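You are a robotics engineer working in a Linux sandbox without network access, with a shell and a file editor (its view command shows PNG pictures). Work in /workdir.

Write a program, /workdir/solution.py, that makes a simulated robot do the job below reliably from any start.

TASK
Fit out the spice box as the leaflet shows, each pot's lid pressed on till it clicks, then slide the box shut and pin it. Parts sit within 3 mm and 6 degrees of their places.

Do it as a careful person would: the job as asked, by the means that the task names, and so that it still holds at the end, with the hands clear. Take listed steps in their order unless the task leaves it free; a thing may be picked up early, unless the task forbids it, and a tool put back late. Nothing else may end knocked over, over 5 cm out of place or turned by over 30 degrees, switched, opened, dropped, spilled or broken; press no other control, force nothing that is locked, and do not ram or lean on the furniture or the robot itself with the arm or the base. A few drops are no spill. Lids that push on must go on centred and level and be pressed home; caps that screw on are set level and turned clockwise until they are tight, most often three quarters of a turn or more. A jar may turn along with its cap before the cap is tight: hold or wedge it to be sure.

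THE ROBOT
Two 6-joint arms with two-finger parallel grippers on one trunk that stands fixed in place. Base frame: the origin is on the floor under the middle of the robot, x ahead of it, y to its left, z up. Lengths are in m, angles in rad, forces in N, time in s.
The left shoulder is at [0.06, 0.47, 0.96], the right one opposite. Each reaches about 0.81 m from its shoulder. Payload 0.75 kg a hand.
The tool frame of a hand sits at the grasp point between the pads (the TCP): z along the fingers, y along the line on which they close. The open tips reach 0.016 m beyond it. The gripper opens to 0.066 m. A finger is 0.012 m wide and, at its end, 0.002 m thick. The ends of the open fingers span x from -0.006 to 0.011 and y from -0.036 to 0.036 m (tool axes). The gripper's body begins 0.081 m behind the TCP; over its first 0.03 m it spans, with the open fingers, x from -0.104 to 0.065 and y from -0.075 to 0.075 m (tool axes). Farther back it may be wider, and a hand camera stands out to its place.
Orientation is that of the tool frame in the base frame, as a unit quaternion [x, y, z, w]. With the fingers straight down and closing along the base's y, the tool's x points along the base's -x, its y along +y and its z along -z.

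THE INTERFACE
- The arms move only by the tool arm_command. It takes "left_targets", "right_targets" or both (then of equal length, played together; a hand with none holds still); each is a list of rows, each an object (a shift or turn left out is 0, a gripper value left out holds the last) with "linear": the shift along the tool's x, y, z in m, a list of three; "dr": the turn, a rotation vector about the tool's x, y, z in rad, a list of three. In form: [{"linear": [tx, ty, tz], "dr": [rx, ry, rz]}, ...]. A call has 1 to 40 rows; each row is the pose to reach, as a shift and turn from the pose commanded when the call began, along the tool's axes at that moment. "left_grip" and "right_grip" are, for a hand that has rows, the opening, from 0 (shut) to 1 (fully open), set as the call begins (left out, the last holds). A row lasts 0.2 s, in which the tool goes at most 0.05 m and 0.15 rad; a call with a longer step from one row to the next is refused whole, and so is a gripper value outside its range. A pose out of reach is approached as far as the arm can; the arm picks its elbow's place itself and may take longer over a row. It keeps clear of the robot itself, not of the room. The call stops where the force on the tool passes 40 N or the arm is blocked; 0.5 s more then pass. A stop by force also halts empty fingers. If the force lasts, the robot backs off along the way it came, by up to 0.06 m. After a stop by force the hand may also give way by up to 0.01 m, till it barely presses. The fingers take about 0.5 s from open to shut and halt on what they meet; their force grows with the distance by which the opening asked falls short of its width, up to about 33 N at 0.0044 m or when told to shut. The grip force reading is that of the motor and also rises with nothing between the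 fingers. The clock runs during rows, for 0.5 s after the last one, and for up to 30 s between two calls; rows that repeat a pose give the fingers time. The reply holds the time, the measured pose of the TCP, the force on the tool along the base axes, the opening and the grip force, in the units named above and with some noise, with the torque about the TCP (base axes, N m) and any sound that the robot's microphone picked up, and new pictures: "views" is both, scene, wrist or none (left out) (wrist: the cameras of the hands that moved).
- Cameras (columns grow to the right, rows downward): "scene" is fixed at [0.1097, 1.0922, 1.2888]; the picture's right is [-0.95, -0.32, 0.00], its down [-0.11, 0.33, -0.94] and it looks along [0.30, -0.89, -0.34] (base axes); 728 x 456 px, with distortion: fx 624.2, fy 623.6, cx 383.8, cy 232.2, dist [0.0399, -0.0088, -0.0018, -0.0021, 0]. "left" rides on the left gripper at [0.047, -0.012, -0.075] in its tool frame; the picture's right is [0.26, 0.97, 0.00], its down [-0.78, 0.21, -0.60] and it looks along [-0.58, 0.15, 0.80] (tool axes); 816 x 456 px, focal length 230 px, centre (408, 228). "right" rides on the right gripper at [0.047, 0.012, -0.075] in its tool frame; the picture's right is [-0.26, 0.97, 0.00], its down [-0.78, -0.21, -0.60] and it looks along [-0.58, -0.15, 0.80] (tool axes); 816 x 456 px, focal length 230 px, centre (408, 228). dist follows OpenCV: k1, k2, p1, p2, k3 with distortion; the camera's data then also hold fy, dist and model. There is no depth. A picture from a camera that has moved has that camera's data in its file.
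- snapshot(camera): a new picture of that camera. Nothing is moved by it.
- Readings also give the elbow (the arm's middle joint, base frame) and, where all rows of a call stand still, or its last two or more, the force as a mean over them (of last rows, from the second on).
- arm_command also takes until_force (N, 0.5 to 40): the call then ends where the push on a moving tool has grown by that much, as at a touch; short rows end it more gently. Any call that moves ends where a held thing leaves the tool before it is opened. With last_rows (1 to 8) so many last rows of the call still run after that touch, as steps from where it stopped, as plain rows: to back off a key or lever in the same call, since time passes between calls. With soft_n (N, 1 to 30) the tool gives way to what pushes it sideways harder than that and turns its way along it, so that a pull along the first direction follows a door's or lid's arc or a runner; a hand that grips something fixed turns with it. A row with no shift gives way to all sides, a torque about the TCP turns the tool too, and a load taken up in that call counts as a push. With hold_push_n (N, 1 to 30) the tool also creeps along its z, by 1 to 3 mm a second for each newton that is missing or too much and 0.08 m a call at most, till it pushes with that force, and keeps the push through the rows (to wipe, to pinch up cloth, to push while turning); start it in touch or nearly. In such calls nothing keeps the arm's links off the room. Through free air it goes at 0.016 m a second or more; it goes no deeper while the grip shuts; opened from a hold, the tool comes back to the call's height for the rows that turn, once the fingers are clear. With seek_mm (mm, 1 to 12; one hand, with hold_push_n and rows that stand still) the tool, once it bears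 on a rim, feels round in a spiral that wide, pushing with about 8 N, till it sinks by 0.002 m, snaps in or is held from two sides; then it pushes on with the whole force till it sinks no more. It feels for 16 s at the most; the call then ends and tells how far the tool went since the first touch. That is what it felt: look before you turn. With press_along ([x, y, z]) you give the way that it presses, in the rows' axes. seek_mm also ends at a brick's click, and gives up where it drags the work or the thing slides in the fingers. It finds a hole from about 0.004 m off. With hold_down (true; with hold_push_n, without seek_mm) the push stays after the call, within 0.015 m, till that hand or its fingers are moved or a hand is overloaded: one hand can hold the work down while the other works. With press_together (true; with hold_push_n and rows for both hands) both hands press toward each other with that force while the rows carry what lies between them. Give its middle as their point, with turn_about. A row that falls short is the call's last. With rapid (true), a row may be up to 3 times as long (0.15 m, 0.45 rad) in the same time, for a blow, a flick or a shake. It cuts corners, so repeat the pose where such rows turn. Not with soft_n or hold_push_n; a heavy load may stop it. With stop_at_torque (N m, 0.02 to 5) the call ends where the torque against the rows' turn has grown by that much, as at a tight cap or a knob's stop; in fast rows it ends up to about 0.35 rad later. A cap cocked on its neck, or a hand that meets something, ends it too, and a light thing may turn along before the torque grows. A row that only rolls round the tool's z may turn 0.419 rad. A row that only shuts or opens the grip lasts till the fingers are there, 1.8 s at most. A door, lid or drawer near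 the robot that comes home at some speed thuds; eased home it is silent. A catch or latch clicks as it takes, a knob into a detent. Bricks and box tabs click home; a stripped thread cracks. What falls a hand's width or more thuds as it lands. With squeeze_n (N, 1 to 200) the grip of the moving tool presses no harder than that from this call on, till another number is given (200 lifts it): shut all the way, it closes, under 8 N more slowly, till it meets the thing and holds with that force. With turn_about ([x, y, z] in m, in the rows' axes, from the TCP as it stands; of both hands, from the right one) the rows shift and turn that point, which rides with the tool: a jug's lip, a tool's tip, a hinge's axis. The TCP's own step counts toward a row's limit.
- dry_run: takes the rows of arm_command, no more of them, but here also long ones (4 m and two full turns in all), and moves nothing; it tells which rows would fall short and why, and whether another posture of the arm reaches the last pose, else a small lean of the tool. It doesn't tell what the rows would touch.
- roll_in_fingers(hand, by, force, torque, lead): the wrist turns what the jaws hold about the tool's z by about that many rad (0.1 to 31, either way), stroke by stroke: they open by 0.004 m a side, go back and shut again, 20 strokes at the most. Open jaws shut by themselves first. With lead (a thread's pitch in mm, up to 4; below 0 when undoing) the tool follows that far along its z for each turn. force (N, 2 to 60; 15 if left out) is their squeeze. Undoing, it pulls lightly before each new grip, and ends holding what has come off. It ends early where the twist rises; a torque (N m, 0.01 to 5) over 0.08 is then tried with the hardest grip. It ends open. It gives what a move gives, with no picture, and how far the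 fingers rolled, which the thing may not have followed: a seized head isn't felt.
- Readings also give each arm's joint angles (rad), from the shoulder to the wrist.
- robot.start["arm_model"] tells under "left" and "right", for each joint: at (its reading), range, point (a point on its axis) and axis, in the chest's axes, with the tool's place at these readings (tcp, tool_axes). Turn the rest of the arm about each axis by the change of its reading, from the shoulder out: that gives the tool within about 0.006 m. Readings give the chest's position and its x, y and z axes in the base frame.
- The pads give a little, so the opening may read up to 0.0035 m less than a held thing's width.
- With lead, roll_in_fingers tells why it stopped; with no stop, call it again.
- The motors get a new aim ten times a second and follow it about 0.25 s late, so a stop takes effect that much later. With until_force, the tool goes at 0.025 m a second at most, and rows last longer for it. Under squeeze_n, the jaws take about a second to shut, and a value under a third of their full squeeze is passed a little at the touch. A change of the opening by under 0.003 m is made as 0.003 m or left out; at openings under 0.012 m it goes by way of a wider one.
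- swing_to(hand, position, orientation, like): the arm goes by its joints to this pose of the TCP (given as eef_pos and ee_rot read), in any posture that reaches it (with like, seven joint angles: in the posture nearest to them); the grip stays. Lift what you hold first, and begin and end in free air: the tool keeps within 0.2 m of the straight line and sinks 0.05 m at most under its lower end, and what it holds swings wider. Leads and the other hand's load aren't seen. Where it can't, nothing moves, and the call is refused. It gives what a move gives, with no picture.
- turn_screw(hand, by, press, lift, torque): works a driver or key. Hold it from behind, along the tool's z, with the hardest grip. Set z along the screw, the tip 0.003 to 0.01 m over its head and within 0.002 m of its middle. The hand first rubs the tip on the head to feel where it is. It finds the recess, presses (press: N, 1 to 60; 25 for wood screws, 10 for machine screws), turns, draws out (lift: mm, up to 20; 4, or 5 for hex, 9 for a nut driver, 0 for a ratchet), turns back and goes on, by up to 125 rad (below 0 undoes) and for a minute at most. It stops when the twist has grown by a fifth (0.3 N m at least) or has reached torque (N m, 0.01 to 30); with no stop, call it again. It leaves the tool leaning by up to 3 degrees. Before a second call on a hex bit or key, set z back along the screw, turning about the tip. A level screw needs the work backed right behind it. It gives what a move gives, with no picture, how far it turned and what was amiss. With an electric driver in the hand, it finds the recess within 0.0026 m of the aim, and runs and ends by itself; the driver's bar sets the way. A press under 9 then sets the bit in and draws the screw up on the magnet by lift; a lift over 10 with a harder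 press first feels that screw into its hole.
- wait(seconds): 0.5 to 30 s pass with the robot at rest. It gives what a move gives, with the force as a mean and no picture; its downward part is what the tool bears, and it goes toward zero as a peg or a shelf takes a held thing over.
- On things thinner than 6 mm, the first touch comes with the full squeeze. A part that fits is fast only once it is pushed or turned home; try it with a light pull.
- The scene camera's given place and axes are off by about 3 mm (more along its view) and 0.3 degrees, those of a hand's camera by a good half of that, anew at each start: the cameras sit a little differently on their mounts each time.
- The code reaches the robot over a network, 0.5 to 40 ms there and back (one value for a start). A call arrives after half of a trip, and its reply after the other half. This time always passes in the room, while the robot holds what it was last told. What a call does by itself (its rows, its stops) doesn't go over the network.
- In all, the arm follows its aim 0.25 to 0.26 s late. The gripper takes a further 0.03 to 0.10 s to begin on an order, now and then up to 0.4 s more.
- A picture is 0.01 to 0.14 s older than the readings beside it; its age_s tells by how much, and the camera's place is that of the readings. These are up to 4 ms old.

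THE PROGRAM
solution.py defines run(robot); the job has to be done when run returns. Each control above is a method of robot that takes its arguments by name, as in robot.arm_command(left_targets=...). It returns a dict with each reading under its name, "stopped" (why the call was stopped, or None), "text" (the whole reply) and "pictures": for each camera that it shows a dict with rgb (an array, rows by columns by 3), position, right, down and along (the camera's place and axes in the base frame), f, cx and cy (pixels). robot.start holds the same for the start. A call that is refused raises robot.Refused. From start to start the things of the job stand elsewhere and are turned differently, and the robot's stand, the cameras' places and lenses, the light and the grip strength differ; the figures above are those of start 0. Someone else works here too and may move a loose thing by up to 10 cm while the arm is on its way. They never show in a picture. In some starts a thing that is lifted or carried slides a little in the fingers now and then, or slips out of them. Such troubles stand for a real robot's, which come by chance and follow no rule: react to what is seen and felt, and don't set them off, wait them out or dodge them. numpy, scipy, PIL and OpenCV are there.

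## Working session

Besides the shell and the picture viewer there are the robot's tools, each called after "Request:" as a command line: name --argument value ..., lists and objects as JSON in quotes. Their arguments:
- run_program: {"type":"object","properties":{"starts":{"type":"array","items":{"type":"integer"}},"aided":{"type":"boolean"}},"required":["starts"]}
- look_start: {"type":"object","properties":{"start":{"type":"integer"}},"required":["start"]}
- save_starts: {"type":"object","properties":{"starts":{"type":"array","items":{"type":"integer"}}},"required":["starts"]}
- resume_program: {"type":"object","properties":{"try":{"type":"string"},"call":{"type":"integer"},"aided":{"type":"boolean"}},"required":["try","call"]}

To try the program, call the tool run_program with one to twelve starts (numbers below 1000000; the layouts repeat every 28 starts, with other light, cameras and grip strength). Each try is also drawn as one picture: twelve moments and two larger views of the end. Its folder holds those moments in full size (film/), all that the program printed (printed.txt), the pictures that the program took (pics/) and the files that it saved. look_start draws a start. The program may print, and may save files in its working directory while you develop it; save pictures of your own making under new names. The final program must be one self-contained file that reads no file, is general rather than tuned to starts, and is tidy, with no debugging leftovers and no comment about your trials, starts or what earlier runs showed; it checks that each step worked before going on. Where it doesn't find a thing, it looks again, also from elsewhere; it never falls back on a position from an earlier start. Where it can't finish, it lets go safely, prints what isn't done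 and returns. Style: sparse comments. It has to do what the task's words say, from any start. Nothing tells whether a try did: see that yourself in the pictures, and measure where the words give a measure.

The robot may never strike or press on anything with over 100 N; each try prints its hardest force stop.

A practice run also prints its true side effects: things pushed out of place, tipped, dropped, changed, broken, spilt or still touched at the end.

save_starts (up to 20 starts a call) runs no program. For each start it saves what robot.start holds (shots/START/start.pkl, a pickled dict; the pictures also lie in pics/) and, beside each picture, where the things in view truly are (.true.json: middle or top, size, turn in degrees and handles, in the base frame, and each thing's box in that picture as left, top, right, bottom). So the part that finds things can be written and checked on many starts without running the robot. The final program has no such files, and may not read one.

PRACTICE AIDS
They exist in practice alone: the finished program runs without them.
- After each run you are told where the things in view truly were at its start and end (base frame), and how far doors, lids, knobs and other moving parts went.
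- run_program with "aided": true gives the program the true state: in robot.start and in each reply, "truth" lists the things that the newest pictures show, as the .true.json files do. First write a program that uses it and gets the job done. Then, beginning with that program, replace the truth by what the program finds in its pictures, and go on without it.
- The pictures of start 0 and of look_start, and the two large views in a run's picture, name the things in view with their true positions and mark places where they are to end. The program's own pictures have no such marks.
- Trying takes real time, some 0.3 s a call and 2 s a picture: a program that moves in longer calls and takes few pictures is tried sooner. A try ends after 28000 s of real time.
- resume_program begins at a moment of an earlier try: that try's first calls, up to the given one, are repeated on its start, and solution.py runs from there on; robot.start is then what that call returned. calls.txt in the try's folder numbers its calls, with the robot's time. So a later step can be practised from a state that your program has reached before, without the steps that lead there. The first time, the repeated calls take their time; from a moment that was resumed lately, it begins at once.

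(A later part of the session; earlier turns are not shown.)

```bash
cd /workdir && cat runs/009_start30/notes.txt && cat exp.py && cat src/50_hands.py
```

```text
[46 v23] [('box', array([  456.2,  -243.5, -1538.2])), ('rack', array([ 603.8, -300.8,   -5. ])), ('sliding lid', array([ 479.3, -443.7, 1461.9])), ('red pot', array([446.4, -58.3,   0.9])), ('yellow pot', array([481.6, 111.2,   9.5])), ('green pot', array([537.1,   3.2,   0.2])), ('blue pot', array([399.4,  54.2,   1.4])), ('red pot lid', array([569.8, 223.8,   0.1])), ('yellow pot lid', array([428.2, 266. ,   0.9])), ('green pot lid', array([698.2, 260.4,  -0.1])), ('blue pot lid', array([552.8, 310.6,   0. ])), ('pin', array([ 618.1, -177.5,  858.3]))] 0.35000000000000014
[46 v23] plan 0.24605175127605994 [  -69.    -15.     63.   2221.4 -2221.4    -0. ]
[49 v24] take box ['box', 'sliding lid', 'red pot', 'pin'] [-0.5  0.1  0.   0.   0.  -0.1]
[52 v25] take box ['box', 'sliding lid', 'red pot', 'pin'] [-0.5  0.2  0.   0.   0.  -0.3]
[57 v25] err [-0.6 -0.2 -0.4  4.2  4.  -6.7]
[58 v25] gap 0.0086 [-0.7 -0.3 -0.4  4.2  4.  -6.7]
[60 v26] feel box q 0.84 seen 0.55 [-0.1 -0.1 -0.3 -7.7 -1.8 -4.5]
[62 v27] feel box q 0.86 seen 0.56 [ -0.   -0.1  -0.  -16.1   0.6  -9. ]
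[62 v27] [  451.7  -245.    777.6   -11.5    23.8 -1526.6] [0.4, -0.3, -9.1]
[64 v28] feel box q 0.87 seen 0.56 [ 0.  -0.   0.1 -0.6  0.3 -0.9]
[64 v28] [  458.3  -220.4   786.4    -7.7     7.3 -1565.1]
[71 v29] feel box q 0.85 seen 0.56 [ 0.1  0.  -0.1  6.5 -0.5  5.5]
[74 v30] [  459.1  -220.3 -1573.3]
[74 v30] plan 0.8155907865614547 [ -17.     0.    42.     0.  3141.6    0. ]
[76 v31] take lower divider ['rack', 'pin'] [ 0.3 -0.5  0.   0.   0.   1. ]
[78 v32] take lower divider ['pin'] [ 0.3 -0.5  0.   0.   0.   1.1]
[78 v32] plan 0.8178094222338059 [ -17.     0.    42.     0.  3141.6    0. ]
[80 v33] take lower divider ['rack', 'pin'] [ 0.  -0.2  0.   0.   0.   0.4]
[82 v34] take lower divider ['pin'] [ 0.  -0.2  0.   0.   0.   0.5]
[82 v34] plan 0.8197752303579011 [ -17.     0.    42.     0.  3141.6    0. ]
[84 v35] take lower divider ['rack', 'pin'] [ 0.1 -0.3  0.   0.   0.   0.9]
[86 v36] take lower divider ['pin'] [ 0.1 -0.3  0.   0.   0.   1. ]
[88 v37] Traceback (most recent call last):
  File "solution.py", line 1151, in run
    try: fn(r)
         ~~^^^
  File "solution.py", line 1181, in run
    H.travel(R,above(box.pose@seat,.085)@inv(d.local))
    ~~~~~~~~^^^^^^^^^^^^^^^^^^^^^^^^^^^^^^^^^^^^^^^^^^
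  File "solution.py", line 999, in travel
    raise Trouble(f"no free way for the {arm.name} arm")
<run_path>.Trouble: no free way for the right arm

[88 v37] real 122 s
def box_grips():
    return [Grip(rot((0,0,k*np.pi/2))@(along,66.5,0)+(-2.5*(k%2)*0,0,50) if k!=1 else (-69,along,50),k*np.pi/2+flip,lean,30,9,abs(along)*.01) for k in (0,1,2) for along in (-18,18) for flip in (0,np.pi) for lean in (0,.2,.4)]
def divider_grips():
    return [Grip((x,0,29),flip,lean,20,4,abs(x)*.01,release=12) for x in (-32,-20,20,32) for flip in (0,np.pi) for lean in (0,.15,.3,.45)]
@tapped
def run(robot):
    H=Hands(robot); T=H.things; w=H.world; R=H.right
    H.survey(); NOTE([(t.name,t.place*1000) for t in w.things if t.known],w.near_edge)
    rack=T['rack']; box=T['box']; rack.shape=rack_shape(False)
    T['lower divider'].put_in(rack,upright(-.02,0,.006,np.pi/2)); T['upper divider'].put_in(rack,upright(.02,0,.006,np.pi/2))
    goal=upright(.46,-.22,TABLE,-np.pi/2)
    for _ in range(3):
        c,g,goal=H.plan(R,box,box_grips(),[(goal,0)]); NOTE('plan',c,twist(g.tool)*1000)
        if H.take(R,box,g): break
    R.move(above(R.pose,.02)); H.look(R); R.move(above(R.pose,.03)); H.look(R); NOTE(twist(box.pose)*1000, R.reply['right_force'])
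    H.travel(R,above(goal,.05)@inv(box.local)); H.look(R); NOTE(twist(box.pose)*1000)
    H.lower(R,goal@inv(box.local)); H.look(R); H.let_go(R); H.look(R); NOTE(box.place*1000)
    for nm,yaw in (('lower divider',0),('upper divider',np.pi/2)):
        d=T[nm]; seats=[upright(-.0025,0,.0063,yaw+f) for f in (0,np.pi)]
        for _ in range(3):
            c,g,goal=H.plan(R,d,divider_grips(),[(box.pose@s,0) for s in seats]); NOTE('plan',c,twist(g.tool)*1000)
            if H.take(R,d,g): break
        seat=inv(box.pose)@goal
        R.move(above(R.pose,.03)); H.look(R)
        H.travel(R,above(box.pose@seat,.085)@inv(d.local))
        for h in (.07,.045,.03,.015,0,-.003):
            H.look(R); NOTE('rel',twist(inv(box.pose@seat)@d.pose)*1000)
            G=above(box.pose@seat,h)@inv(d.local); R.move(G,step=.007)
            if h>.04: R.trim(G,height=3*MM)
        H.look(R); NOTE('rel',twist(inv(box.pose@seat)@d.pose)*1000)
        H.let_go(R,box); H.look(R)
    H.travel(R,frame((.44,-.22,.9),pointing(0))); H.look(R,gap=MAX_GAP)
# ---------------------------------------------------------------- looking, taking and putting

PAD = np.array([3, 0, 13]) * MM
HOVER = 0.04
LOOKOUTS = [(0.35, 0.1, 0), (0.42, 0.1, 0.25), (0.52, 0.15, 0.4), (0.55, 0.42, 0.4), (0.43, 0.42, 0.25), (0.33, 0.33, 0)]


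def above(T, height):
    return shifted(T, height * UP)


class Grip:
    """A hand pose in a thing's frame, with the opening to come in with and the width that is held."""

    def __init__(self, point, yaw, lean, opening, width, cost=0.0, rest=np.eye(4), release=None, tight=2.5):
        R = pointing(yaw, lean)
        self.tool = inv(rest) @ frame(np.array(point) * MM - R @ PAD, R)
        self.opening, self.width, self.cost = opening * MM, width * MM, cost + abs(lean)
        self.release, self.tight = (release or opening) * MM, tight * MM


class Hands:
    def __init__(self, robot):
        self.robot = robot
        self.left, self.right = self.arms = [Arm(robot, "left"), Arm(robot, "right")]
        self.world = World(self.arms, make_things())
        self.things = {thing.name: thing for thing in self.world.things}

    def side(self, arm):
        return 1 if arm is self.left else -1

    def load(self, arm):
        return [thing for thing in self.world.things if thing is arm.held or arm.held and thing.holder is arm.held]

    def clearance(self, arm, T, gap, ignore=(), sideways=1.0):
        return self.world.clearance(apply(T, hand_points(gap)), ignore, sideways)

    def travel(self, arm, goal, gap=None):
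        """Take the hand to a pose, only as high over the things as it must go."""
        start, load = arm.pose, self.load(arm)
        P = hand_points(max(arm.gap, gap or 0))
        if arm.held:
            P = np.vstack([P, apply(arm.held.local, arm.held.shape.points)])
        middle = (start[:3, 3] + goal[:3, 3]) / 2
        back = 0.3 * (arm.shoulder - middle) * (1, 1, 0) + middle
        lowest = max(start[2, 3], goal[2, 3])
        for z in np.arange(lowest, max(lowest, 1.0) + 0.01, 0.015):
            ends = [above(T, z - T[2, 3]) for T in (start, goal)]
            for via in ([], [frame((*back[:2], z), start[:3, :3])], [frame((*back[:2], z), goal[:3, :3])]):
                poses = [start, ends[0], *via, ends[1], goal]
                legs = [arm.route(A, B) if np.abs(A - B).max() > 1e-6 else [] for A, B in zip(poses, poses[1:])]
                if all(leg is not None for leg in legs):
                    sweep = (apply(arm.fk(q), P) for leg in legs[1:-1] for q in leg)
                    if all(min(Q[:, 2].min() - TABLE, self.world.clearance(Q, load, 0.5)) > 0.011 for Q in sweep):
                        return arm.follow([q for leg in legs for q in leg], gap)
        raise Trouble(f"no free way for the {arm.name} arm")

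    def use(self, arm):
        """Get the other arm out of the way."""
        other = self.right if arm is self.left else self.left
        rest = frame((0.24, 0.52 * self.side(other), 0.98), pointing(0))
        if np.linalg.norm(other.error(rest)[:3]) > 0.05:
            self.travel(other, rest)
        return arm

    def look(self, arm, seek=(), gap=None):
        view = arm.look(gap)
        if arm.held:
            self.feel(view)
        view.seen = self.world.observe(view, seek)
        return view

    def feel(self, view):
        """Measure how the held thing sits in the fingers."""
        arm, thing = view.arm, view.arm.held
        for shift, turn in ((1.2 * MM, 0.04), (4 * MM, 0.15)):
            lever = np.eye(6)
            lever[:3, 3:] = np.cross(apply(inv(thing.local), PAD), np.eye(3)).T
            axes = np.kron(np.eye(2), thing.local[:3, :3].T)
            prior = lever @ axes @ spread(shift, 0.5 * MM, shift, turn, turn, turn / 2) @ axes.T @ lever.T
            match = view.fit(thing.shape, inv(arm.mount) @ thing.local, prior)
            self.note(f"feel {thing.name} q {match.quality:.2f} seen {match.seen:.2f}", twist(arm.mount @ match.X @ inv(thing.local)) * 1000)
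            if match.quality > 0.55:
                thing.local = arm.mount @ match.X
                return True
        return False

    def survey(self):
        """Calibrate the cameras and find the things."""
        world, views = self.world, []
        wanted = [thing for thing in world.things if "divider" not in thing.name]
        for arm in (self.right, self.left):
            self.use(arm)
            for k, (x, y, lean) in enumerate(LOOKOUTS):
                self.travel(arm, frame((x, y * self.side(arm), 0.97), pointing(0, lean)))
                shots = [(arm.look(gap).rgb, arm.gap) for gap in (MAX_GAP, 0.045, 0.03)] if k == 0 else []
                if shots:
                    calibrate_camera(arm, shots)
                for gap in sorted((0.005, MAX_GAP), key=lambda gap: abs(gap - arm.gap)):
                    views.append(self.look(arm, wanted, gap))
                    views[-1].cache.clear()
        for arm in self.arms:
            world.doubt(arm, 0.002, 0.012)
        for thing in wanted:
            world.loosen(thing, 0.003, 0.02)
        for view in views:
            world.observe(view, wanted)
            view.cache.clear()
        world.find_furniture(views[::2])

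    def plan(self, arm, thing, grips, goals, picking=True):
        """The cheapest grip and goal for which the hand can reach both poses and has room there."""
        tools = np.array([grip.tool for grip in grips])
        poses = np.array([thing.pose] + [T for T, _ in goals])[:, None] @ tools
        raised = poses + np.outer(np.r_[UP, 0], (0, 0, 0, 0.07))
        room = np.minimum(arm.room(poses), arm.room(raised))
        q = arm.ik(poses)
        strain = np.where(room > 0, 3 * np.maximum(0.4 - room, 0) + 0.05 * np.abs(q[..., 5]) + 0.1 * np.abs(q[..., 3]), np.inf)
        costs = strain[1:] + (strain[0] if picking else 0) + [[cost] for _, cost in goals] + [grip.cost for grip in grips]
        ignore, crowding, best = [t for t in self.world.things if thing in (t, t.holder)], {}, (np.inf, None, None)

        def crowd(i, j):
            if (i, j) not in crowding:
                gap = grips[j].opening if i == 0 else grips[j].release
                gap = min(self.clearance(arm, above(poses[i, j], h), gap, ignore) for h in (0, 0.015, 0.035, 0.06))
                low = apply(poses[i, j], hand_points(0))[:, 2].min() - TABLE
                crowding[i, j] = 100 * max(0.01 - gap, 0) if gap > grips[j].tight and low > 0.001 else np.inf
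            return crowding[i, j]

        for k in np.argsort(costs, None):
            i, j = divmod(k, len(grips))
            if costs[i, j] >= best[0] or len(crowding) > 600:
                break
            cost = costs[i, j] + (crowd(0, j) if picking else 0)
            if cost < best[0] and cost + crowd(i + 1, j) < best[0]:
                best = (cost + crowd(i + 1, j), grips[j], goals[i][0])
        return best

    def lower(self, arm, T, gap=None, stops=(0.012,)):
        """Go straight down to a pose, setting the hand right on the way."""
        for height in stops:
            arm.move(above(T, height), gap)
            arm.trim(above(T, height), height=3 * MM)
        arm.move(T, gap, step=0.005)

    def take(self, arm, thing, grip):
        """Pick a thing up; False if it was not where it was thought to be."""
        self.use(arm)
        planned = thing.pose
        self.travel(arm, above(planned @ grip.tool, HOVER), grip.opening)
        for height in (0.018, 0.0):
            view = self.look(arm, [thing])
            self.note("take", thing.name, [t.name for t in view.seen], twist(inv(planned) @ thing.pose) * 1000 if thing.known else None)
            if (thing.holder or thing) not in view.seen or np.abs(twist(inv(planned) @ thing.pose) / ([0.006] * 3 + [0.12] * 3)).max() > 1:
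                return False
            T = above(thing.pose @ grip.tool, height)
            arm.move(T, step=0.007)
            arm.trim(T, height=(1 if height == 0 else 3) * MM)
        self.note("err", arm.error(T) * 1000)
        local = inv(arm.pose) @ thing.pose
        arm.grip(0, 5)
        self.note("gap", arm.gap, arm.error(T) * 1000)
        local[1, 3] -= apply(local @ grip.tool, PAD)[1]
        thing.put_in(arm, local)
        arm.held, arm.hold = thing, grip
        return True

    def let_go(self, arm, holder=None):
        thing, T = arm.held, arm.held.pose
        arm.grip(arm.hold.release, 5)
        arm.held, thing.trust = None, 2
        if holder:
            thing.put_in(holder, inv(holder.pose) @ T)
        else:
            base = T @ inv(thing.rest)
            self.world.lay(thing, (*base[:2, 3], yaw_of(base)), 0.002, 0.04)
        arm.move(above(arm.pose, HOVER), step=0.015)

    def note(self, *words):
        pass
```

```bash
cd /workdir && cat src/00_head.py src/10_shapes.py src/30_arm.py
```

```text
"""Fit out the spice box: dividers, pots, pot lids, sliding lid and pin."""
import cv2
import numpy as np
from scipy.ndimage import gaussian_filter1d
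from scipy.spatial.transform import Rotation

MM = 0.001
DEG = np.pi / 180
UP = np.array([0.0, 0.0, 1.0])
RNG = np.random.default_rng(0)


# ---------------------------------------------------------------- geometry

def unit(v):
    v = np.asarray(v, float)
    return v / np.maximum(np.linalg.norm(v, axis=-1, keepdims=True), 1e-12)


def wrap(a):
    return (a + np.pi) % (2 * np.pi) - np.pi


def rot(v):
    return cv2.Rodrigues(np.array(v, float))[0]


def rotvec(R):
    return Rotation.from_matrix(R[:3, :3]).as_rotvec()


def frame(p=(0, 0, 0), R=None):
    T = np.eye(4)
    T[:3, 3] = p
    if R is not None:
        T[:3, :3] = R
    return T


def upright(x, y, z, yaw=0.0):
    return frame((x, y, z), rot((0, 0, yaw)))


def inv(T):
    return frame(-T[:3, :3].T @ T[:3, 3], T[:3, :3].T)


def apply(T, P):
    return np.asarray(P, float) @ T[:3, :3].T + T[:3, 3]


def nudge(d):
    return frame(d[:3], rot(d[3:]))


def twist(T):
    return np.r_[T[:3, 3], rotvec(T)]


def yaw_of(T):
    return np.arctan2(T[1, 0], T[0, 0])


def shifted(T, d):
    return frame(T[:3, 3] + d, T[:3, :3])


def heading(a):
    return np.array([np.cos(a), np.sin(a), 0.0])
# ---------------------------------------------------------------- shapes

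class Shape:
    """A part in its own frame, given in mm.

    lines are edges (a, b); rings are circular edges (radius, z, x, y); drums are solids about z
    (radius, z, radius, z); blocks are solids (low corner, high corner); skin maps a colour to points of it.
    """

    def __init__(self, lines=(), rings=(), drums=(), blocks=(), skin=None, step=3.5):
        self.drums = np.array(drums, float).reshape(-1, 4) * MM
        self.blocks = np.array(blocks, float).reshape(-1, 2, 3) * MM
        self.skin = {colour: np.array(points, float) * MM for colour, points in (skin or {}).items()}
        self.step = step * MM
        parts = [self.along(np.array(a) * MM, np.array(b) * MM) for a, b in lines]
        for radius, z, *middle in rings:
            a = np.linspace(0, 2 * np.pi, max(12, int(2 * np.pi * radius / step)), endpoint=False)
            out = np.c_[np.cos(a), np.sin(a), 0 * a]
            parts.append(((radius * out + [*(middle or (0, 0)), z]) * MM, np.cross(UP, out)))
        self.points, self.tangents = (np.vstack(column) for column in zip(*parts))
        self.low, self.high = self.points.min(0), self.points.max(0)
        self.middle = (self.low + self.high) / 2
        self.radius = np.hypot(*self.points[:, :2].T).max()

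    def along(self, a, b):
        n = max(1, int(np.linalg.norm(b - a) / self.step))
        return a + np.outer((np.arange(n) + 0.5) / n, b - a), np.tile(unit(b - a), (n, 1))

    def edges(self, eye):
        """Edge points and tangents, with the outline of the drums as seen from `eye`."""
        parts = [(self.points, self.tangents)]
        far, towards = np.hypot(*eye[:2]), np.arctan2(eye[1], eye[0])
        for r0, z0, r1, z1 in self.drums:
            r = r0 + (r1 - r0) * (eye[2] - z0) / (z1 - z0)
            if abs(r) < 0.9 * far:
                for side in (-1, 1):
                    out = heading(towards + side * np.arccos(r / far))
                    parts.append(self.along(r0 * out + z0 * UP, r1 * out + z1 * UP))
        return (np.vstack(column) for column in zip(*parts))

    def hides(self, P, eye, shrink=0.4 * MM):
        """Which points the solids hide from `eye`."""
        d = eye - P
        d[np.abs(d) < 1e-9] = 1e-9
        hidden = np.zeros(len(P), bool)
        for low, high in self.blocks:
            a, b = (low + shrink - P) / d, (high - shrink - P) / d
            hidden |= np.maximum(np.minimum(a, b).max(1), 0) < np.minimum(np.maximum(a, b).min(1), 1)
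        for r0, z0, r1, z1 in self.drums:
            square = (d[:, :2] ** 2).sum(1)
            mid = -(P[:, :2] * d[:, :2]).sum(1) / square
            half = np.sqrt(np.maximum(mid ** 2 - ((P[:, :2] ** 2).sum(1) - (min(r0, r1) - shrink) ** 2) / square, 0))
            a, b = (z0 + shrink - P[:, 2]) / d[:, 2], (z1 - shrink - P[:, 2]) / d[:, 2]
            hidden |= np.maximum(np.maximum(np.minimum(a, b), mid - half), 0) < np.minimum(np.maximum(a, b), mid + half)
        return hidden

    def distance(self, P, sideways=1.0):
        """How near the points come to the solids; distance sideways is scaled by `sideways`."""
        gaps = [(np.abs(P - (low + high) / 2) - (high - low) / 2) * (sideways, sideways, 1) for low, high in self.blocks]
        gaps += [np.c_[(np.hypot(P[:, 0], P[:, 1]) - max(r0, r1)) * sideways, np.abs(P[:, 2] - (z0 + z1) / 2) - (z1 - z0) / 2]
                 for r0, z0, r1, z1 in self.drums]
        return min((np.linalg.norm(np.maximum(g, 0), axis=1) + np.minimum(g.max(1), 0)).min() for g in gaps)


def mirrored(lines, *axes):
    lines = np.array(lines, float)
    for axis in axes:
        lines = np.vstack([lines, lines * np.where(np.arange(3) == axis, -1, 1)])
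    return list(lines)


def outline(*corners):
    return list(zip(corners[:-1], corners[1:]))


def spots(xs, ys, z):
    return [(x, y, z) for x in xs for y in ys]


def circlet(radius, z, n=8):
    return [radius * heading(2 * np.pi * k / n) + z * UP for k in range(n)]


def box_shape():
    a, b, top, sill, floor = 73.6, 71.0, 68.7, 55.8, 6.3
    lines = mirrored(outline((-64.5, 62, top), (a, 62, top), (a, b, top), (-a, b, top), (-a, b, 0), (a, b, 0), (a, b, top))
                     + [((-64.5, 62, floor), (59.4, 62, floor)), ((-a, 0, top), (-a, b, top)),
                        ((-64.5, 0, top), (-64.5, 62, top)), ((a, 0, sill), (a, 62, sill)),
                        ((59.4, 0, sill), (59.4, 62, sill))]
                     + [((x, 0, z), (x, y, z)) for x, y, z in ((a, b, 0), (-a, b, 0), (-64.5, 62, floor), (59.4, 62, floor))], 1)
    blocks = [((-a, -b, 0), (a, b, floor)), ((-a, -b, 0), (a, -62, top)), ((-a, 62, 0), (a, b, top)),
              ((-a, -b, 0), (-64.5, b, top)), ((59.4, -b, 0), (a, b, sill))]
    skin = spots((-69,), (-60, -20, 20, 60), top) + spots((-30, 0, 30, 60), (-66.5, 66.5), top) + spots((66,), (-40, 40), sill)
    return Shape(lines, [(4.0, sill, 66.5, 0)], blocks=blocks, skin={"walnut": skin})


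def cover_shape():
    a, b, plate, top = 71.0, 65.5, 5.0, 17.5
    lines = mirrored([((-65, b, 3.6), (a, b, 3.6)), ((-65, b, 0), (a, b, 0)), ((a, 0, 0), (a, b, 0)),
                      ((-a, 0, 3), (-a, 59, 3)), ((a, 61.3, plate), (a, 61.3, top))]
                     + outline((a, 0, top), (a, 61.3, top), (57, 61.3, top), (57, 0, top))
                     + outline((57, 61.3, top), (57, 61.3, plate), (57, 0, plate)) + [((57, 61.3, plate), (a, 61.3, plate))], 1)
    blocks = [((-68, -b, 0), (a, b, 3.6)), ((-66, -64, 0), (a, 64, plate)), ((57, -61.3, 0), (a, 61.3, top))]
    return Shape(lines, [(43.1, plate, -5.2, 0), (4.0, top, 64, 0)], blocks=blocks,
                 skin={"walnut": spots((64,), (-50, -32, -15, 15, 32, 50), top),
                       "maple": spots((-58, 40), (-52, 52), plate) + spots((-5,), (-54, 54), plate)})


def divider_edges(slot_up):
    mouth = 38 if slot_up else 0
    return mirrored([((5, 2, 38), (57.5, 2, 38)), ((5, 2, 0), (57.5, 2, 0)), ((61.5, 2, 4), (61.5, 2, 34)),
                     ((2.4, 2, 19), (2.4, 2, abs(mouth - 3))), ((0, 2, 38 - mouth), (5, 2, 38 - mouth))], 0, 1)


def divider_shape(slot_up):
    return Shape(divider_edges(slot_up), blocks=[((-61.5, -2, 0), (61.5, 2, 38))],
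                 skin={"maple": spots((-45, -30, -15, 15, 30, 45), (0,), 38)})


def rack_shape(loaded):
    lines = [line for z in (0, 17) for line in outline((-35, -110, z), (35, -110, z), (35, 80, z), (-35, 80, z), (-35, -110, z))]
    lines += [((x, y, 0), (x, y, 17)) for x in (-35, 35) for y in (-110, 80)]
    blocks = [((-35, -110, 0), (35, 80, 17))]
    for x in (-20, 20) if loaded else ():
        lines += list(np.array(divider_edges(x < 0))[..., [1, 0, 2]] + (x, 0, 6))
        blocks.append(((x - 2, -61.5, 6), (x + 2, 61.5, 44)))
    return Shape(lines, blocks=blocks,
                 skin={"oak": spots((-18, 18), (-100, -82), 17) + spots((-10, 10), (74,), 17) + spots((-31,), (-40, 0, 40), 17)})


def pot_shape(colour=None, outer=25, inner=21.0, rim=24.4, top=31.7, foot=0.8):
    return Shape(rings=[(rim, top), (inner, top - 0.5), (outer, foot)], drums=[(outer, 0, outer, 31)],
                 skin={colour: circlet(outer, 10, 16), "rim": circlet(22.6, 32)}, step=2.5)


def lid_shape(colour=None, outer=25, under=7, over=11, knob=7, top=21):
    return Shape(rings=[(outer, under), (outer, over), (knob, top)],
                 drums=[(outer, under, outer, over), (knob, over, knob, top)],
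                 skin={colour: circlet(19, over) + circlet(12, over, 4) + [(0, 0, top)]}, step=2.5)


def pin_shape(head=7, neck=30, shaft=2.9, taper=5, tip=1.3, top=43.3, crown=5.2):
    return Shape(rings=[(head, top), (head, neck), (tip, 0)],
                 drums=[(tip, 0, shaft, taper), (shaft, taper, shaft, neck), (head, neck, head, top)],
                 skin={"brass": circlet(4.5, 33) + circlet(4.5, 40) + circlet(1.5, 12, 4) + circlet(1.5, 22, 4)}, step=2.0)


# The finger at +y, measured from its pad, and the places of the hand cameras, in the tool frame.
FINGER_EDGES = np.array([[(-2.1, 0.15, 15.03), (-26.51, 6.83, -53.3)], [(7.68, 2.23, 16.3), (18.65, 24.85, -37.11)],
                         [(-16.44, 7.12, -55.75), (17, 7.57, -55.83)], [(10.62, 5.79, -44.04), (19.48, 7.26, -53.47)],
                         [(-0.98, -0.02, 15.64), (7.99, 0.15, 16.01)], [(2.01, 2.04, -3.69), (10.25, 6.06, -44.08)],
                         [(1.04, 2.16, -3.05), (-17.99, 7.32, -56.34)]])
FINGER_CORNERS = np.array([(-2, 0, 16), (8, 0, 16), (8, 2.3, 16), (-2, 2.3, 16), (18.7, 25, -37), (-27, 7, -54),
                           (19, 5, -40), (25, 27, -47), (27, 7, -52), (29, 29, -57), (20, 30, -68), (-25, 30, -68), (-25, 7, -68)])
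MOUNTS = {"left": nudge(np.array([0.047, -0.0126, -0.076, -0.5440, -0.4184, 1.2638])),
          "right": nudge(np.array([0.047, 0.0126, -0.076, -0.4478, -0.5823, 1.7594]))}


def fingers(points, gap):
    """Points of one finger (mm), placed on both fingers at this opening."""
    return [(points + (0, gap / MM / 2, 0)) * (1, side, 1) for side in (-1, 1)]


def hand_points(gap):
    """Points on the fingers and on the hand's body, in the tool frame."""
    finger = np.array([(x, y, 16 - up) for up in np.arange(0, 85, 4.0) ** 1.5 / 9.2
                       for x in np.linspace(max(-2 - 0.36 * up, -27), min(8 + 0.21 * up + 0.4 * max(up - 53, 0), 29), 4)
                       for y in (0.097 * up, min(2.3 + 0.425 * up, 30))])
    body = spots(np.linspace(-104, 65, 12), np.linspace(-75, 75, 11), -77)
    body += [p for z in (-110, -150) for p in spots((-112, 70), np.linspace(-80, 80, 6), z) + spots((-60, -20, 20), (-80, 80), z)]
    return np.vstack([*fingers(finger, gap), body]) * MM
# ---------------------------------------------------------------- arms

DOWN = np.diag([-1.0, 1.0, -1.0])
FLANGE = np.array([[0.0, 0.0, 1.0], [0.0, 1.0, 0.0], [-1.0, 0.0, 0.0]])
MAX_GAP = 0.066
STIFFNESS = np.array([43.0, 265.0, 227.0, 10.4, 37.0, 10.4])
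FRICTION = np.array([0.005, 0.0115, 0.008, 0.002, 0.0015, 0.005])
HEAVY = np.array([False, True, True, False, False, False])


class Trouble(Exception):
    """A step did not work out as planned."""


def pointing(yaw, lean=0.0):
    """Fingers down, leaning towards the heading `yaw`, with the camera behind them."""
    return rot((0, 0, yaw)) @ rot((0, -lean, 0)) @ DOWN


class Arm:
    """One arm. Joint vectors are waist, shoulder, elbow, roll, pitch, spin."""

    def __init__(self, robot, name):
        self.robot, self.name = robot, name
        start = robot.start
        model = start["arm_model"][name]
        points = np.array(model["point"])
        upper = points[3] - points[1]
        self.shoulder = np.array(start["chest position"]) + points[1]
        self.upper = np.linalg.norm(upper)
        self.fore = np.linalg.norm(points[5] - points[3])
        self.hand = np.linalg.norm(model["tcp"] - points[5])
        self.crook = np.arctan2(np.hypot(*upper[:2]), upper[2]) - model["at"][1]
        self.low, self.high = np.array(model["range"])[[0, 1, 3, 4, 5, 6]].T + [[0.1], [-0.1]]
        self.low[2], self.low[4] = self.crook + 0.3, 0.3
        self.offset = np.zeros(6)
        self.mount = MOUNTS[name]
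        self.table_tone = np.array([0.06, -0.22, 5.1])
        self.held, self.heard = None, 0
        self.read(start)
        self.sent = self.q - self.sag(self.q)
        self.synced = False

    def links(self, q):
        out = heading(q[0])
        slope = q[1] + q[2] - np.pi / 2
        elbow = self.shoulder + self.upper * (np.sin(q[1] + self.crook) * out + np.cos(q[1] + self.crook) * UP)
        wrist = elbow + self.fore * (np.cos(slope) * out - np.sin(slope) * UP)
        return elbow, wrist, rot((0, 0, q[0])) @ rot((0, slope, 0))

    def fk(self, q):
        _, wrist, R = self.links(q)
        R = R @ rot((q[3], 0, 0)) @ rot((0, q[4], 0)) @ rot((q[5], 0, 0)) @ FLANGE
        return frame(wrist + self.hand * R[:, 2], R)

    def ik(self, T):
        """Joint vectors for one pose or an array of poses."""
        w = T[..., :3, 3] - self.hand * T[..., :3, 2] - self.shoulder
        a, b = self.upper, self.fore
        bend = np.arccos(np.clip(((w * w).sum(-1) - a * a - b * b) / (2 * a * b), -1, 1))
        waist = np.arctan2(w[..., 1], w[..., 0])
        lift = np.arctan2(np.hypot(w[..., 0], w[..., 1]), w[..., 2]) - np.arctan2(b * np.sin(bend), a + b * np.cos(bend))
        x, y, z = np.moveaxis(T[..., :3, :3] @ FLANGE.T, (-2, -1), (0, 1))
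        x, y = np.cos(waist) * x + np.sin(waist) * y, np.cos(waist) * y - np.sin(waist) * x
        x, z = np.sin(lift + bend) * x + np.cos(lift + bend) * z, np.sin(lift + bend) * z - np.cos(lift + bend) * x
        return np.stack([waist, lift - self.crook, bend + self.crook, np.arctan2(y[0], -z[0]),
                         np.arccos(np.clip(x[0], -1, 1)), np.arctan2(x[1], x[2])], -1)

    def jacobian(self, q):
        elbow, wrist, R = self.links(q)
        T = self.fk(q)
        axes = np.array([UP, R[:, 1], R[:, 1], R[:, 0], R @ rot((q[3], 0, 0))[:, 1], T[:3, 2]])
        pivots = np.array([self.shoulder, self.shoulder, elbow, wrist, wrist, wrist])
        return np.vstack([np.cross(axes, T[:3, 3] - pivots).T, axes.T])

    def room(self, T):
        """How far the joints stay from their limits at this pose (rad); below 0 is out of reach."""
        q = self.ik(T)
        return np.minimum(np.minimum(q, q - self.offset) - self.low, self.high - np.maximum(q, q - self.offset)).min(-1)

    def sag(self, q):
        elbow, wrist, _ = self.links(q)
        out = heading(q[0])
        return np.array([0, 0.041 * (wrist - self.shoulder) @ out, 0.033 * (wrist - elbow) @ out, 0, 0, 0])

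    def read(self, reply):
        name = self.name
        self.q = self.ik(frame(reply[name + "_eef_pos"], Rotation.from_quat(reply[name + "_ee_rot"]).as_matrix()))
        self.gap = reply[name + "_finger_gap"]
        self.reply = reply

    @property
    def pose(self):
        return self.fk(self.q + self.offset)

    def sync(self):
        """Give the arm an absolute command, so that the commanded pose is known again."""
        aim = self.q - self.sag(self.q)
        T = self.fk(aim)
        self.read(self.robot.swing_to(hand=self.name, position=T[:3, 3].tolist(),
                                      orientation=Rotation.from_matrix(T[:3, :3]).as_quat().tolist()))
        self.sent, self.synced = aim, True

    def send(self, aims, gap=None, **options):
        """Command a list of joint vectors, one a row."""
        if not self.synced:
            self.sync()
        if gap is not None:
            options[self.name + "_grip"] = float(np.clip(gap / MAX_GAP, 0, 1))
        for first in range(0, len(aims), 40):
            base = inv(self.fk(self.sent))
            steps = [twist(base @ self.fk(q)) for q in aims[first:first + 40]]
            rows = [{"linear": d[:3].tolist(), "dr": d[3:].tolist()} for d in steps]
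            self.read(self.robot.arm_command(**{self.name + "_targets": rows}, **options))
            self.sent = aims[first:first + 40][-1]
            self.heard += self.reply["text"].count("click")
            if self.reply["stopped"] or "out of reach" in self.reply["text"]:
                self.sent, self.synced = self.q - self.sag(self.q), False
                raise Trouble(f"the {self.name} arm was stopped: {self.reply['stopped'] or 'out of reach'}")

    def grip(self, gap, rows=4, **options):
        self.send([self.sent] * rows, gap, **options)

    def look(self, gap=None):
        self.send([self.sent] * (1 if gap is None else 5), gap, views="wrist")
        return View(self, self.reply["pictures"][self.name]["rgb"])

    def route(self, A, B, step=0.03):
        """Joint vectors from pose A to pose B, turning about the vertical; None where there is no way."""
        turn = wrap(np.arctan2(B[1, 1], B[0, 1]) - np.arctan2(A[1, 1], A[0, 1]))
        wrists = [T[:3, 3] - self.hand * T[:3, 2] for T in (A, B)]
        for turn in (turn, turn - np.copysign(2 * np.pi, turn)):
            tip = rotvec(A[:3, :3].T @ rot((0, 0, -turn)) @ B[:3, :3])
            length = np.linalg.norm(wrists[1] - wrists[0]) + self.hand * np.linalg.norm(tip)
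            length += abs(turn) * self.hand * max(np.hypot(*A[:2, 2]), np.hypot(*B[:2, 2]))
            n = int(np.ceil(1.45 * max(length / step, (abs(turn) + np.linalg.norm(tip)) / 0.115))) + 1
            path = [self.ik(A)]
            for t in np.arange(1, n + 1) / n:
                t = t * t * (3 - 2 * t)
                R = rot((0, 0, t * turn)) @ A[:3, :3] @ rot(t * tip)
                p = (1 - t) * wrists[0] + t * wrists[1] + self.hand * R[:, 2]
                p[2] = (1 - t) * A[2, 3] + t * B[2, 3]
                q = self.ik(frame(p, R))
                over = np.maximum(self.low - 0.07 - q + self.offset, q - self.offset - self.high - 0.07)
                if np.abs(q - path[-1]).max() > 0.4 or over.max() > 0 or q[2] < self.crook + 0.1:
                    break
                path.append(q)
            else:
                return path[1:]
        return None

    def follow(self, path, gap=None):
        """Run along true joint vectors, leading each joint by its sag and its friction."""
        lead = self.sent - self.q + self.sag(self.q)
        aims, last = [], self.q
        for q in path:
            q = q - self.offset
            moving = np.abs(q - last) > 0.003
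            lead = np.where(moving, np.sign(q - last) * FRICTION, np.clip(lead, -FRICTION, FRICTION))
            last = np.where(moving, q, last)
            aims.append(q - self.sag(q) + lead)
        self.send(self.paced(aims), gap)

    def paced(self, aims):
        out, last = [], self.sent
        for q in aims:
            d = twist(inv(self.fk(last)) @ self.fk(q))
            n = int(1 + max(np.linalg.norm(d[:3]) / 0.045, np.linalg.norm(d[3:]) / 0.14))
            out += [last + (q - last) * k / n for k in range(1, n + 1)]
            last = q
        return out

    def move(self, T, gap=None, step=0.01):
        path = self.route(self.pose, T, step)
        if path is None:
            raise Trouble(f"no way for the {self.name} arm")
        self.follow(path, gap)

    def error(self, T):
        now = self.pose
        return np.r_[T[:3, 3] - now[:3, 3], rotvec(T[:3, :3] @ now[:3, :3].T)]

    def trim(self, T, side=0.7 * MM, height=1.5 * MM, turn=0.8 * DEG, tries=4):
        """Work the hand on to a nearby pose against the joints' friction."""
        scale = np.array([side, side, height, 1.5 * turn, 1.5 * turn, turn])
        for _ in range(tries):
            e = self.error(T) / scale
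            if np.abs(e).max() < 1:
                return True
            J = self.jacobian(self.q + self.offset) / scale[:, None]
            step = np.zeros(6)
            step[~HEAVY] = np.linalg.lstsq(J[:, ~HEAVY], e, rcond=None)[0]
            if np.abs(e - J @ step).max() > 0.85:
                step = np.linalg.solve(J, e)
            lead = self.sent - self.q + self.sag(self.q)
            slack = np.maximum(0.85 * FRICTION - np.sign(step) * lead, 0)
            step = np.where(np.abs(step) > np.where(HEAVY, 0.0015, 0.0007), step + np.sign(step) * slack, 0)
            self.send(self.paced([self.sent + step * 0.7, self.sent + step]))
        return np.abs(self.error(T) / scale).max() < 1

    def push(self, T, force, rows=4):
        """Lean on something with a force (base axes), as if the hand stood at the pose T."""
        q = self.ik(T)
        give = self.jacobian(q)[:3].T @ force / STIFFNESS
        aim = q - self.offset - self.sag(q) + give + np.clip(3 * give, -FRICTION, FRICTION)
        self.send(self.paced([self.sent + (aim - self.sent) * k / rows for k in range(1, rows + 1)]))
```

```bash
cd /workdir && cat src/20_vision.py
```

```text
# ---------------------------------------------------------------- pictures

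FOCAL = 229.7
CENTRE = np.array([407.5, 227.5])
TABLE = 0.74

# Colours against the table's: mean and spread of log(red / green), log(blue / green) and log(brightness).
COLOURS = {"red": ((0.92, -0.03, 0.0), (0.22, 0.1, 0.45)), "yellow": ((0.14, -1.0, 0.1), (0.1, 0.25, 0.35)),
           "green": ((-0.65, -0.4, -0.35), (0.2, 0.13, 0.45)), "blue": ((-0.28, 0.56, -0.25), (0.18, 0.16, 0.5)),
           "walnut": ((0.39, -0.22, -0.2), (0.06, 0.08, 0.4)), "maple": ((0.01, -0.13, 0.24), (0.07, 0.12, 0.18)),
           "oak": ((0.16, -0.13, -0.24), (0.04, 0.05, 0.25)), "rim": ((0.03, -0.13, 0.15), (0.07, 0.09, 0.25)),
           "brass": ((0.14, -0.75, -0.1), (0.09, 0.23, 0.4))}


def project(P):
    return FOCAL * P[..., :2] / np.maximum(P[..., 2:], 0.003) + CENTRE


def lookup(image, u):
    x, y = np.clip(np.rint(u), 0, [image.shape[1] - 1, image.shape[0] - 1]).astype(int).reshape(-1, 2).T
    return image[y, x].reshape(u.shape[:-1] + image.shape[2:])


def image_motion(R, C, T):
    """For camera points C on edges along T: the edges' normals, and how far a shift moves the points along them."""
    normal = unit(np.c_[T[:, 2] * C[:, 1] - T[:, 1] * C[:, 2], T[:, 0] * C[:, 2] - T[:, 2] * C[:, 0]])
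    z = np.maximum(C[:, 2:], 0.003)
    return normal, np.c_[normal, -(normal * C[:, :2]).sum(1, keepdims=True) / z] * FOCAL / z @ R


class Match:
    """A shape's pose in the camera frame, with the information behind it and how well its edges were met."""

    def __init__(self, X, info=None, pull=None, quality=0.0, seen=0.0):
        self.X, self.info, self.pull, self.quality, self.seen = X, info, pull, quality, seen


class View:
    """One picture of a hand camera."""

    def __init__(self, arm, rgb):
        self.arm, self.q, self.rgb = arm, arm.q, rgb
        self.image = np.sqrt(rgb.astype(np.float32) * 255)
        self.free = np.zeros(rgb.shape[:2], np.uint8)
        self.free[4:-4, 4:-4] = 1
        for corners in fingers(FINGER_CORNERS, arm.gap):
            hull = cv2.convexHull(np.rint(project(apply(inv(arm.mount), corners * MM))).astype(np.int32))
            cv2.fillConvexPoly(self.free, hull, 0)
            cv2.polylines(self.free, [hull], True, 0, 7)
        self.cache = {}

    @property
    def camera(self):
        return self.arm.fk(self.q + self.arm.offset) @ self.arm.mount

    def shows(self, C):
        return (C[..., 2] > 0.01) & (lookup(self.free, project(C)) > 0)

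    def colour(self, name):
        """How much each pixel looks like this colour, from 0 to 1."""
        if "tone" not in self.cache:
            rgb = cv2.GaussianBlur(self.rgb.astype(np.float32), (0, 0), 0.8) + 5
            tone = np.log(np.dstack([rgb[..., 0] / rgb[..., 1], rgb[..., 2] / rgb[..., 1], rgb.max(2)]))
            C = apply(inv(self.camera), spots(np.arange(0.34, 0.7, 0.006), np.arange(-0.52, 0.46, 0.01), TABLE))
            table = lookup(tone, project(C[self.shows(C)])).reshape(-1, 3)
            table = table[(np.abs(table[:, :2] - (0.06, -0.22)) < (0.2, 0.26)).all(1)]
            if len(table) > 150:
                self.arm.table_tone = np.median(table, 0)
            self.cache["tone"] = tone - self.arm.table_tone.astype(np.float32)
        if name not in self.cache:
            mean, spread = np.float32(COLOURS[name])
            self.cache[name] = 1 / (1 + ((((self.cache["tone"] - mean) / spread) ** 2).sum(2) / 7) ** 3)
        return self.cache[name]

    def contrast(self):
        """For eight directions, how near each pixel is to an edge across that direction."""
        if "contrast" not in self.cache:
            gx, gy = (cv2.Sobel(cv2.GaussianBlur(self.image, (0, 0), 0.7), -1, k, 1 - k) / 8 for k in (1, 0))
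            xx, xy, yy = (gx * gx).sum(2), (gx * gy).sum(2), (gy * gy).sum(2)
            maps = []
            for c, s, _ in map(heading, np.arange(8) * np.pi / 8):
                across = np.float32(c * c) * xx + np.float32(2 * c * s) * xy + np.float32(s * s) * yy
                strong = (across / (xx + yy + 30)) ** 3
                maps.append(cv2.GaussianBlur(cv2.dilate(strong, np.ones((3, 3))), (0, 0), 1.2))
            self.cache["contrast"] = np.dstack(maps)
        return self.cache["contrast"]

    def visible(self, X, P, solids, shrink=0.4 * MM):
        """Which points P of the frame X are in plain view; solids are (shape, pose in the camera frame)."""
        C = apply(X, P)
        ok = self.shows(C)
        for shape, Y in solids:
            if ok.any():
                back = inv(Y)
                ok[ok] = ~shape.hides(apply(back, C[ok]), back[:3, 3], shrink)
        return ok

    def likeness(self, shape, X, others=()):
        """How well the picture has the shape's colours at this pose: the worst colour counts."""
        scores = []
        for colour, P in shape.skin.items():
            ok = self.visible(X, P, [*others, (shape, X)][:len(others) + (colour != "brass")])
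            if ok.sum() < 2 and not scores:
                return 0.0
            if ok.sum() >= 2:
                scores.append(lookup(self.colour(colour), project(apply(X, P[ok]))).mean())
        return min(scores)

    def peaks(self, u, normal, reach):
        """The four strongest edges within `reach` pixels along each normal: their offsets and weights."""
        s = np.arange(-reach - 3, reach + 3.01, 0.5)
        profile = 0
        for k in range(-2, 3):
            at = np.float32((u + k * normal[:, ::-1] * (-1, 1))[:, None] + s[:, None] * normal[:, None])
            profile = profile + cv2.remap(self.image, at[..., 0], at[..., 1], cv2.INTER_LINEAR, None, cv2.BORDER_REPLICATE)
        g = np.linalg.norm(gaussian_filter1d(profile, 1.2, axis=1, order=1), axis=2) * 0.4
        tops = np.where((g[:, 1:-1] > g[:, :-2]) & (g[:, 1:-1] >= g[:, 2:]) & (np.abs(s[1:-1]) <= reach), g[:, 1:-1], 0)
        k, row = np.argsort(-tops, 1)[:, :4], np.arange(len(u))[:, None]
        a, b, c, strength = g[row, k], g[row, k + 1], g[row, k + 2], tops[row, k]
        offsets = s[k + 1] + np.clip(0.25 * (a - c) / np.minimum(a - 2 * b + c, -1e-9), -0.5, 0.5)
        return offsets, strength ** 2 / (strength ** 2 + 16) * np.sqrt(strength / (strength.max(1, keepdims=True) + 1e-6))

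    def fit(self, shape, guess, prior, others=()):
        """Fit a shape to the picture's edges; `prior` is the covariance of the guess, in the shape's frame."""
        X, stiff, reach = guess, np.linalg.inv(prior + 1e-9 * np.eye(6)), None
        for _ in range(6):
            P, T = shape.edges(inv(X)[:3, 3])
            facing = ~shape.hides(P, inv(X)[:3, 3])
            ok = facing & self.visible(X, P, others)
            if ok.sum() < 8:
                return Match(guess)
            P, T, C = P[ok], T[ok] @ X[:3, :3].T, apply(X, P[ok])
            normal, J = image_motion(X[:3, :3], C, T)
            J = np.c_[J, np.cross(P, J)]
            spacing = np.linalg.norm(project(C + shape.step * T) - project(C), axis=1)
            share = np.minimum(spacing / 5, 1)
            last = reach == 3
            reach = int(np.clip(reach / 3 if reach else 2.7 * np.sqrt(np.percentile((J @ prior * J).sum(1), 85)) + 2, 3, 30))
            offsets, weights = self.peaks(project(C), normal, reach)
            d, w, met = consensus(J, offsets, weights, share, stiff, twist(inv(guess) @ X), reach)
            X = X @ nudge(d)
            if last:
                break
        A = J.T * w * share / 0.5 ** 2
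        return Match(X, A @ J, A @ (met - J @ d), (w * spacing).sum() / spacing.sum(), ok.sum() / facing.sum())


def consensus(J, offsets, weights, share, stiff, gone, reach):
    """The pose step that most edge points agree on, with each point's weight and offset."""
    width = max(0.7, reach / 10)
    steps = np.zeros((1, 6))
    if reach > 3:
        chance = (weights ** 3 * share[:, None]).ravel() + 1e-9
        pick = RNG.choice(len(chance), (900, 7), p=chance / chance.sum())
        A = J[pick // 4] * (np.arange(7) < RNG.integers(3, 8, (900, 1)))[..., None]
        b = (A * offsets.ravel()[pick][..., None]).sum(1) - stiff @ gone
        steps = np.vstack([steps, np.linalg.solve(A.transpose(0, 2, 1) @ A + stiff, b[..., None])[..., 0]])
    for k in range(7):
        some = slice(None, None, 1 + len(J) // 120 if k == 0 else 1)
        votes = weights[some] * np.exp(-0.5 * (((steps @ J[some].T)[..., None] - offsets[some]) / width) ** 2)
        score = (votes.max(2) * share[some]).sum(1) * some.step - 0.5 * ((steps + gone) @ stiff * (steps + gone)).sum(1)
        best = np.argsort(-score)[:12]
        w, met = votes[best].max(2), offsets[some][np.arange(votes.shape[1]), votes[best].argmax(2)]
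        if k < 6:
            A = J[some].T * (w * share[some] * some.step / width ** 2)[:, None]
            steps = np.linalg.solve(A @ J[some] + stiff, A @ met[..., None] - (stiff @ gone)[:, None])[..., 0]
    return steps[best[0]], w[0], met[0]


def calibrate_camera(arm, shots):
    """Find the camera's place on the hand from the fingers' edges in pictures (rgb, opening)."""
    prior = np.diag(np.array([1.5 * MM] * 3 + [0.0018] * 3) ** 2)
    nominal = inv(MOUNTS[arm.name])
    info, pull = np.linalg.inv(prior), np.zeros(6)
    ends = FINGER_EDGES + 0.07 * (FINGER_EDGES[:, ::-1] - FINGER_EDGES)
    for rgb, gap in shots:
        view = View(arm, rgb)
        view.free[4:-4, 4:-4] = 1
        match = view.fit(Shape(np.vstack(fingers(ends, gap)), step=2), nominal, prior)
        info += match.info
        pull += match.info @ twist(inv(nominal) @ match.X) + match.pull
    arm.mount = inv(nominal @ nudge(np.linalg.solve(info, pull)))
```

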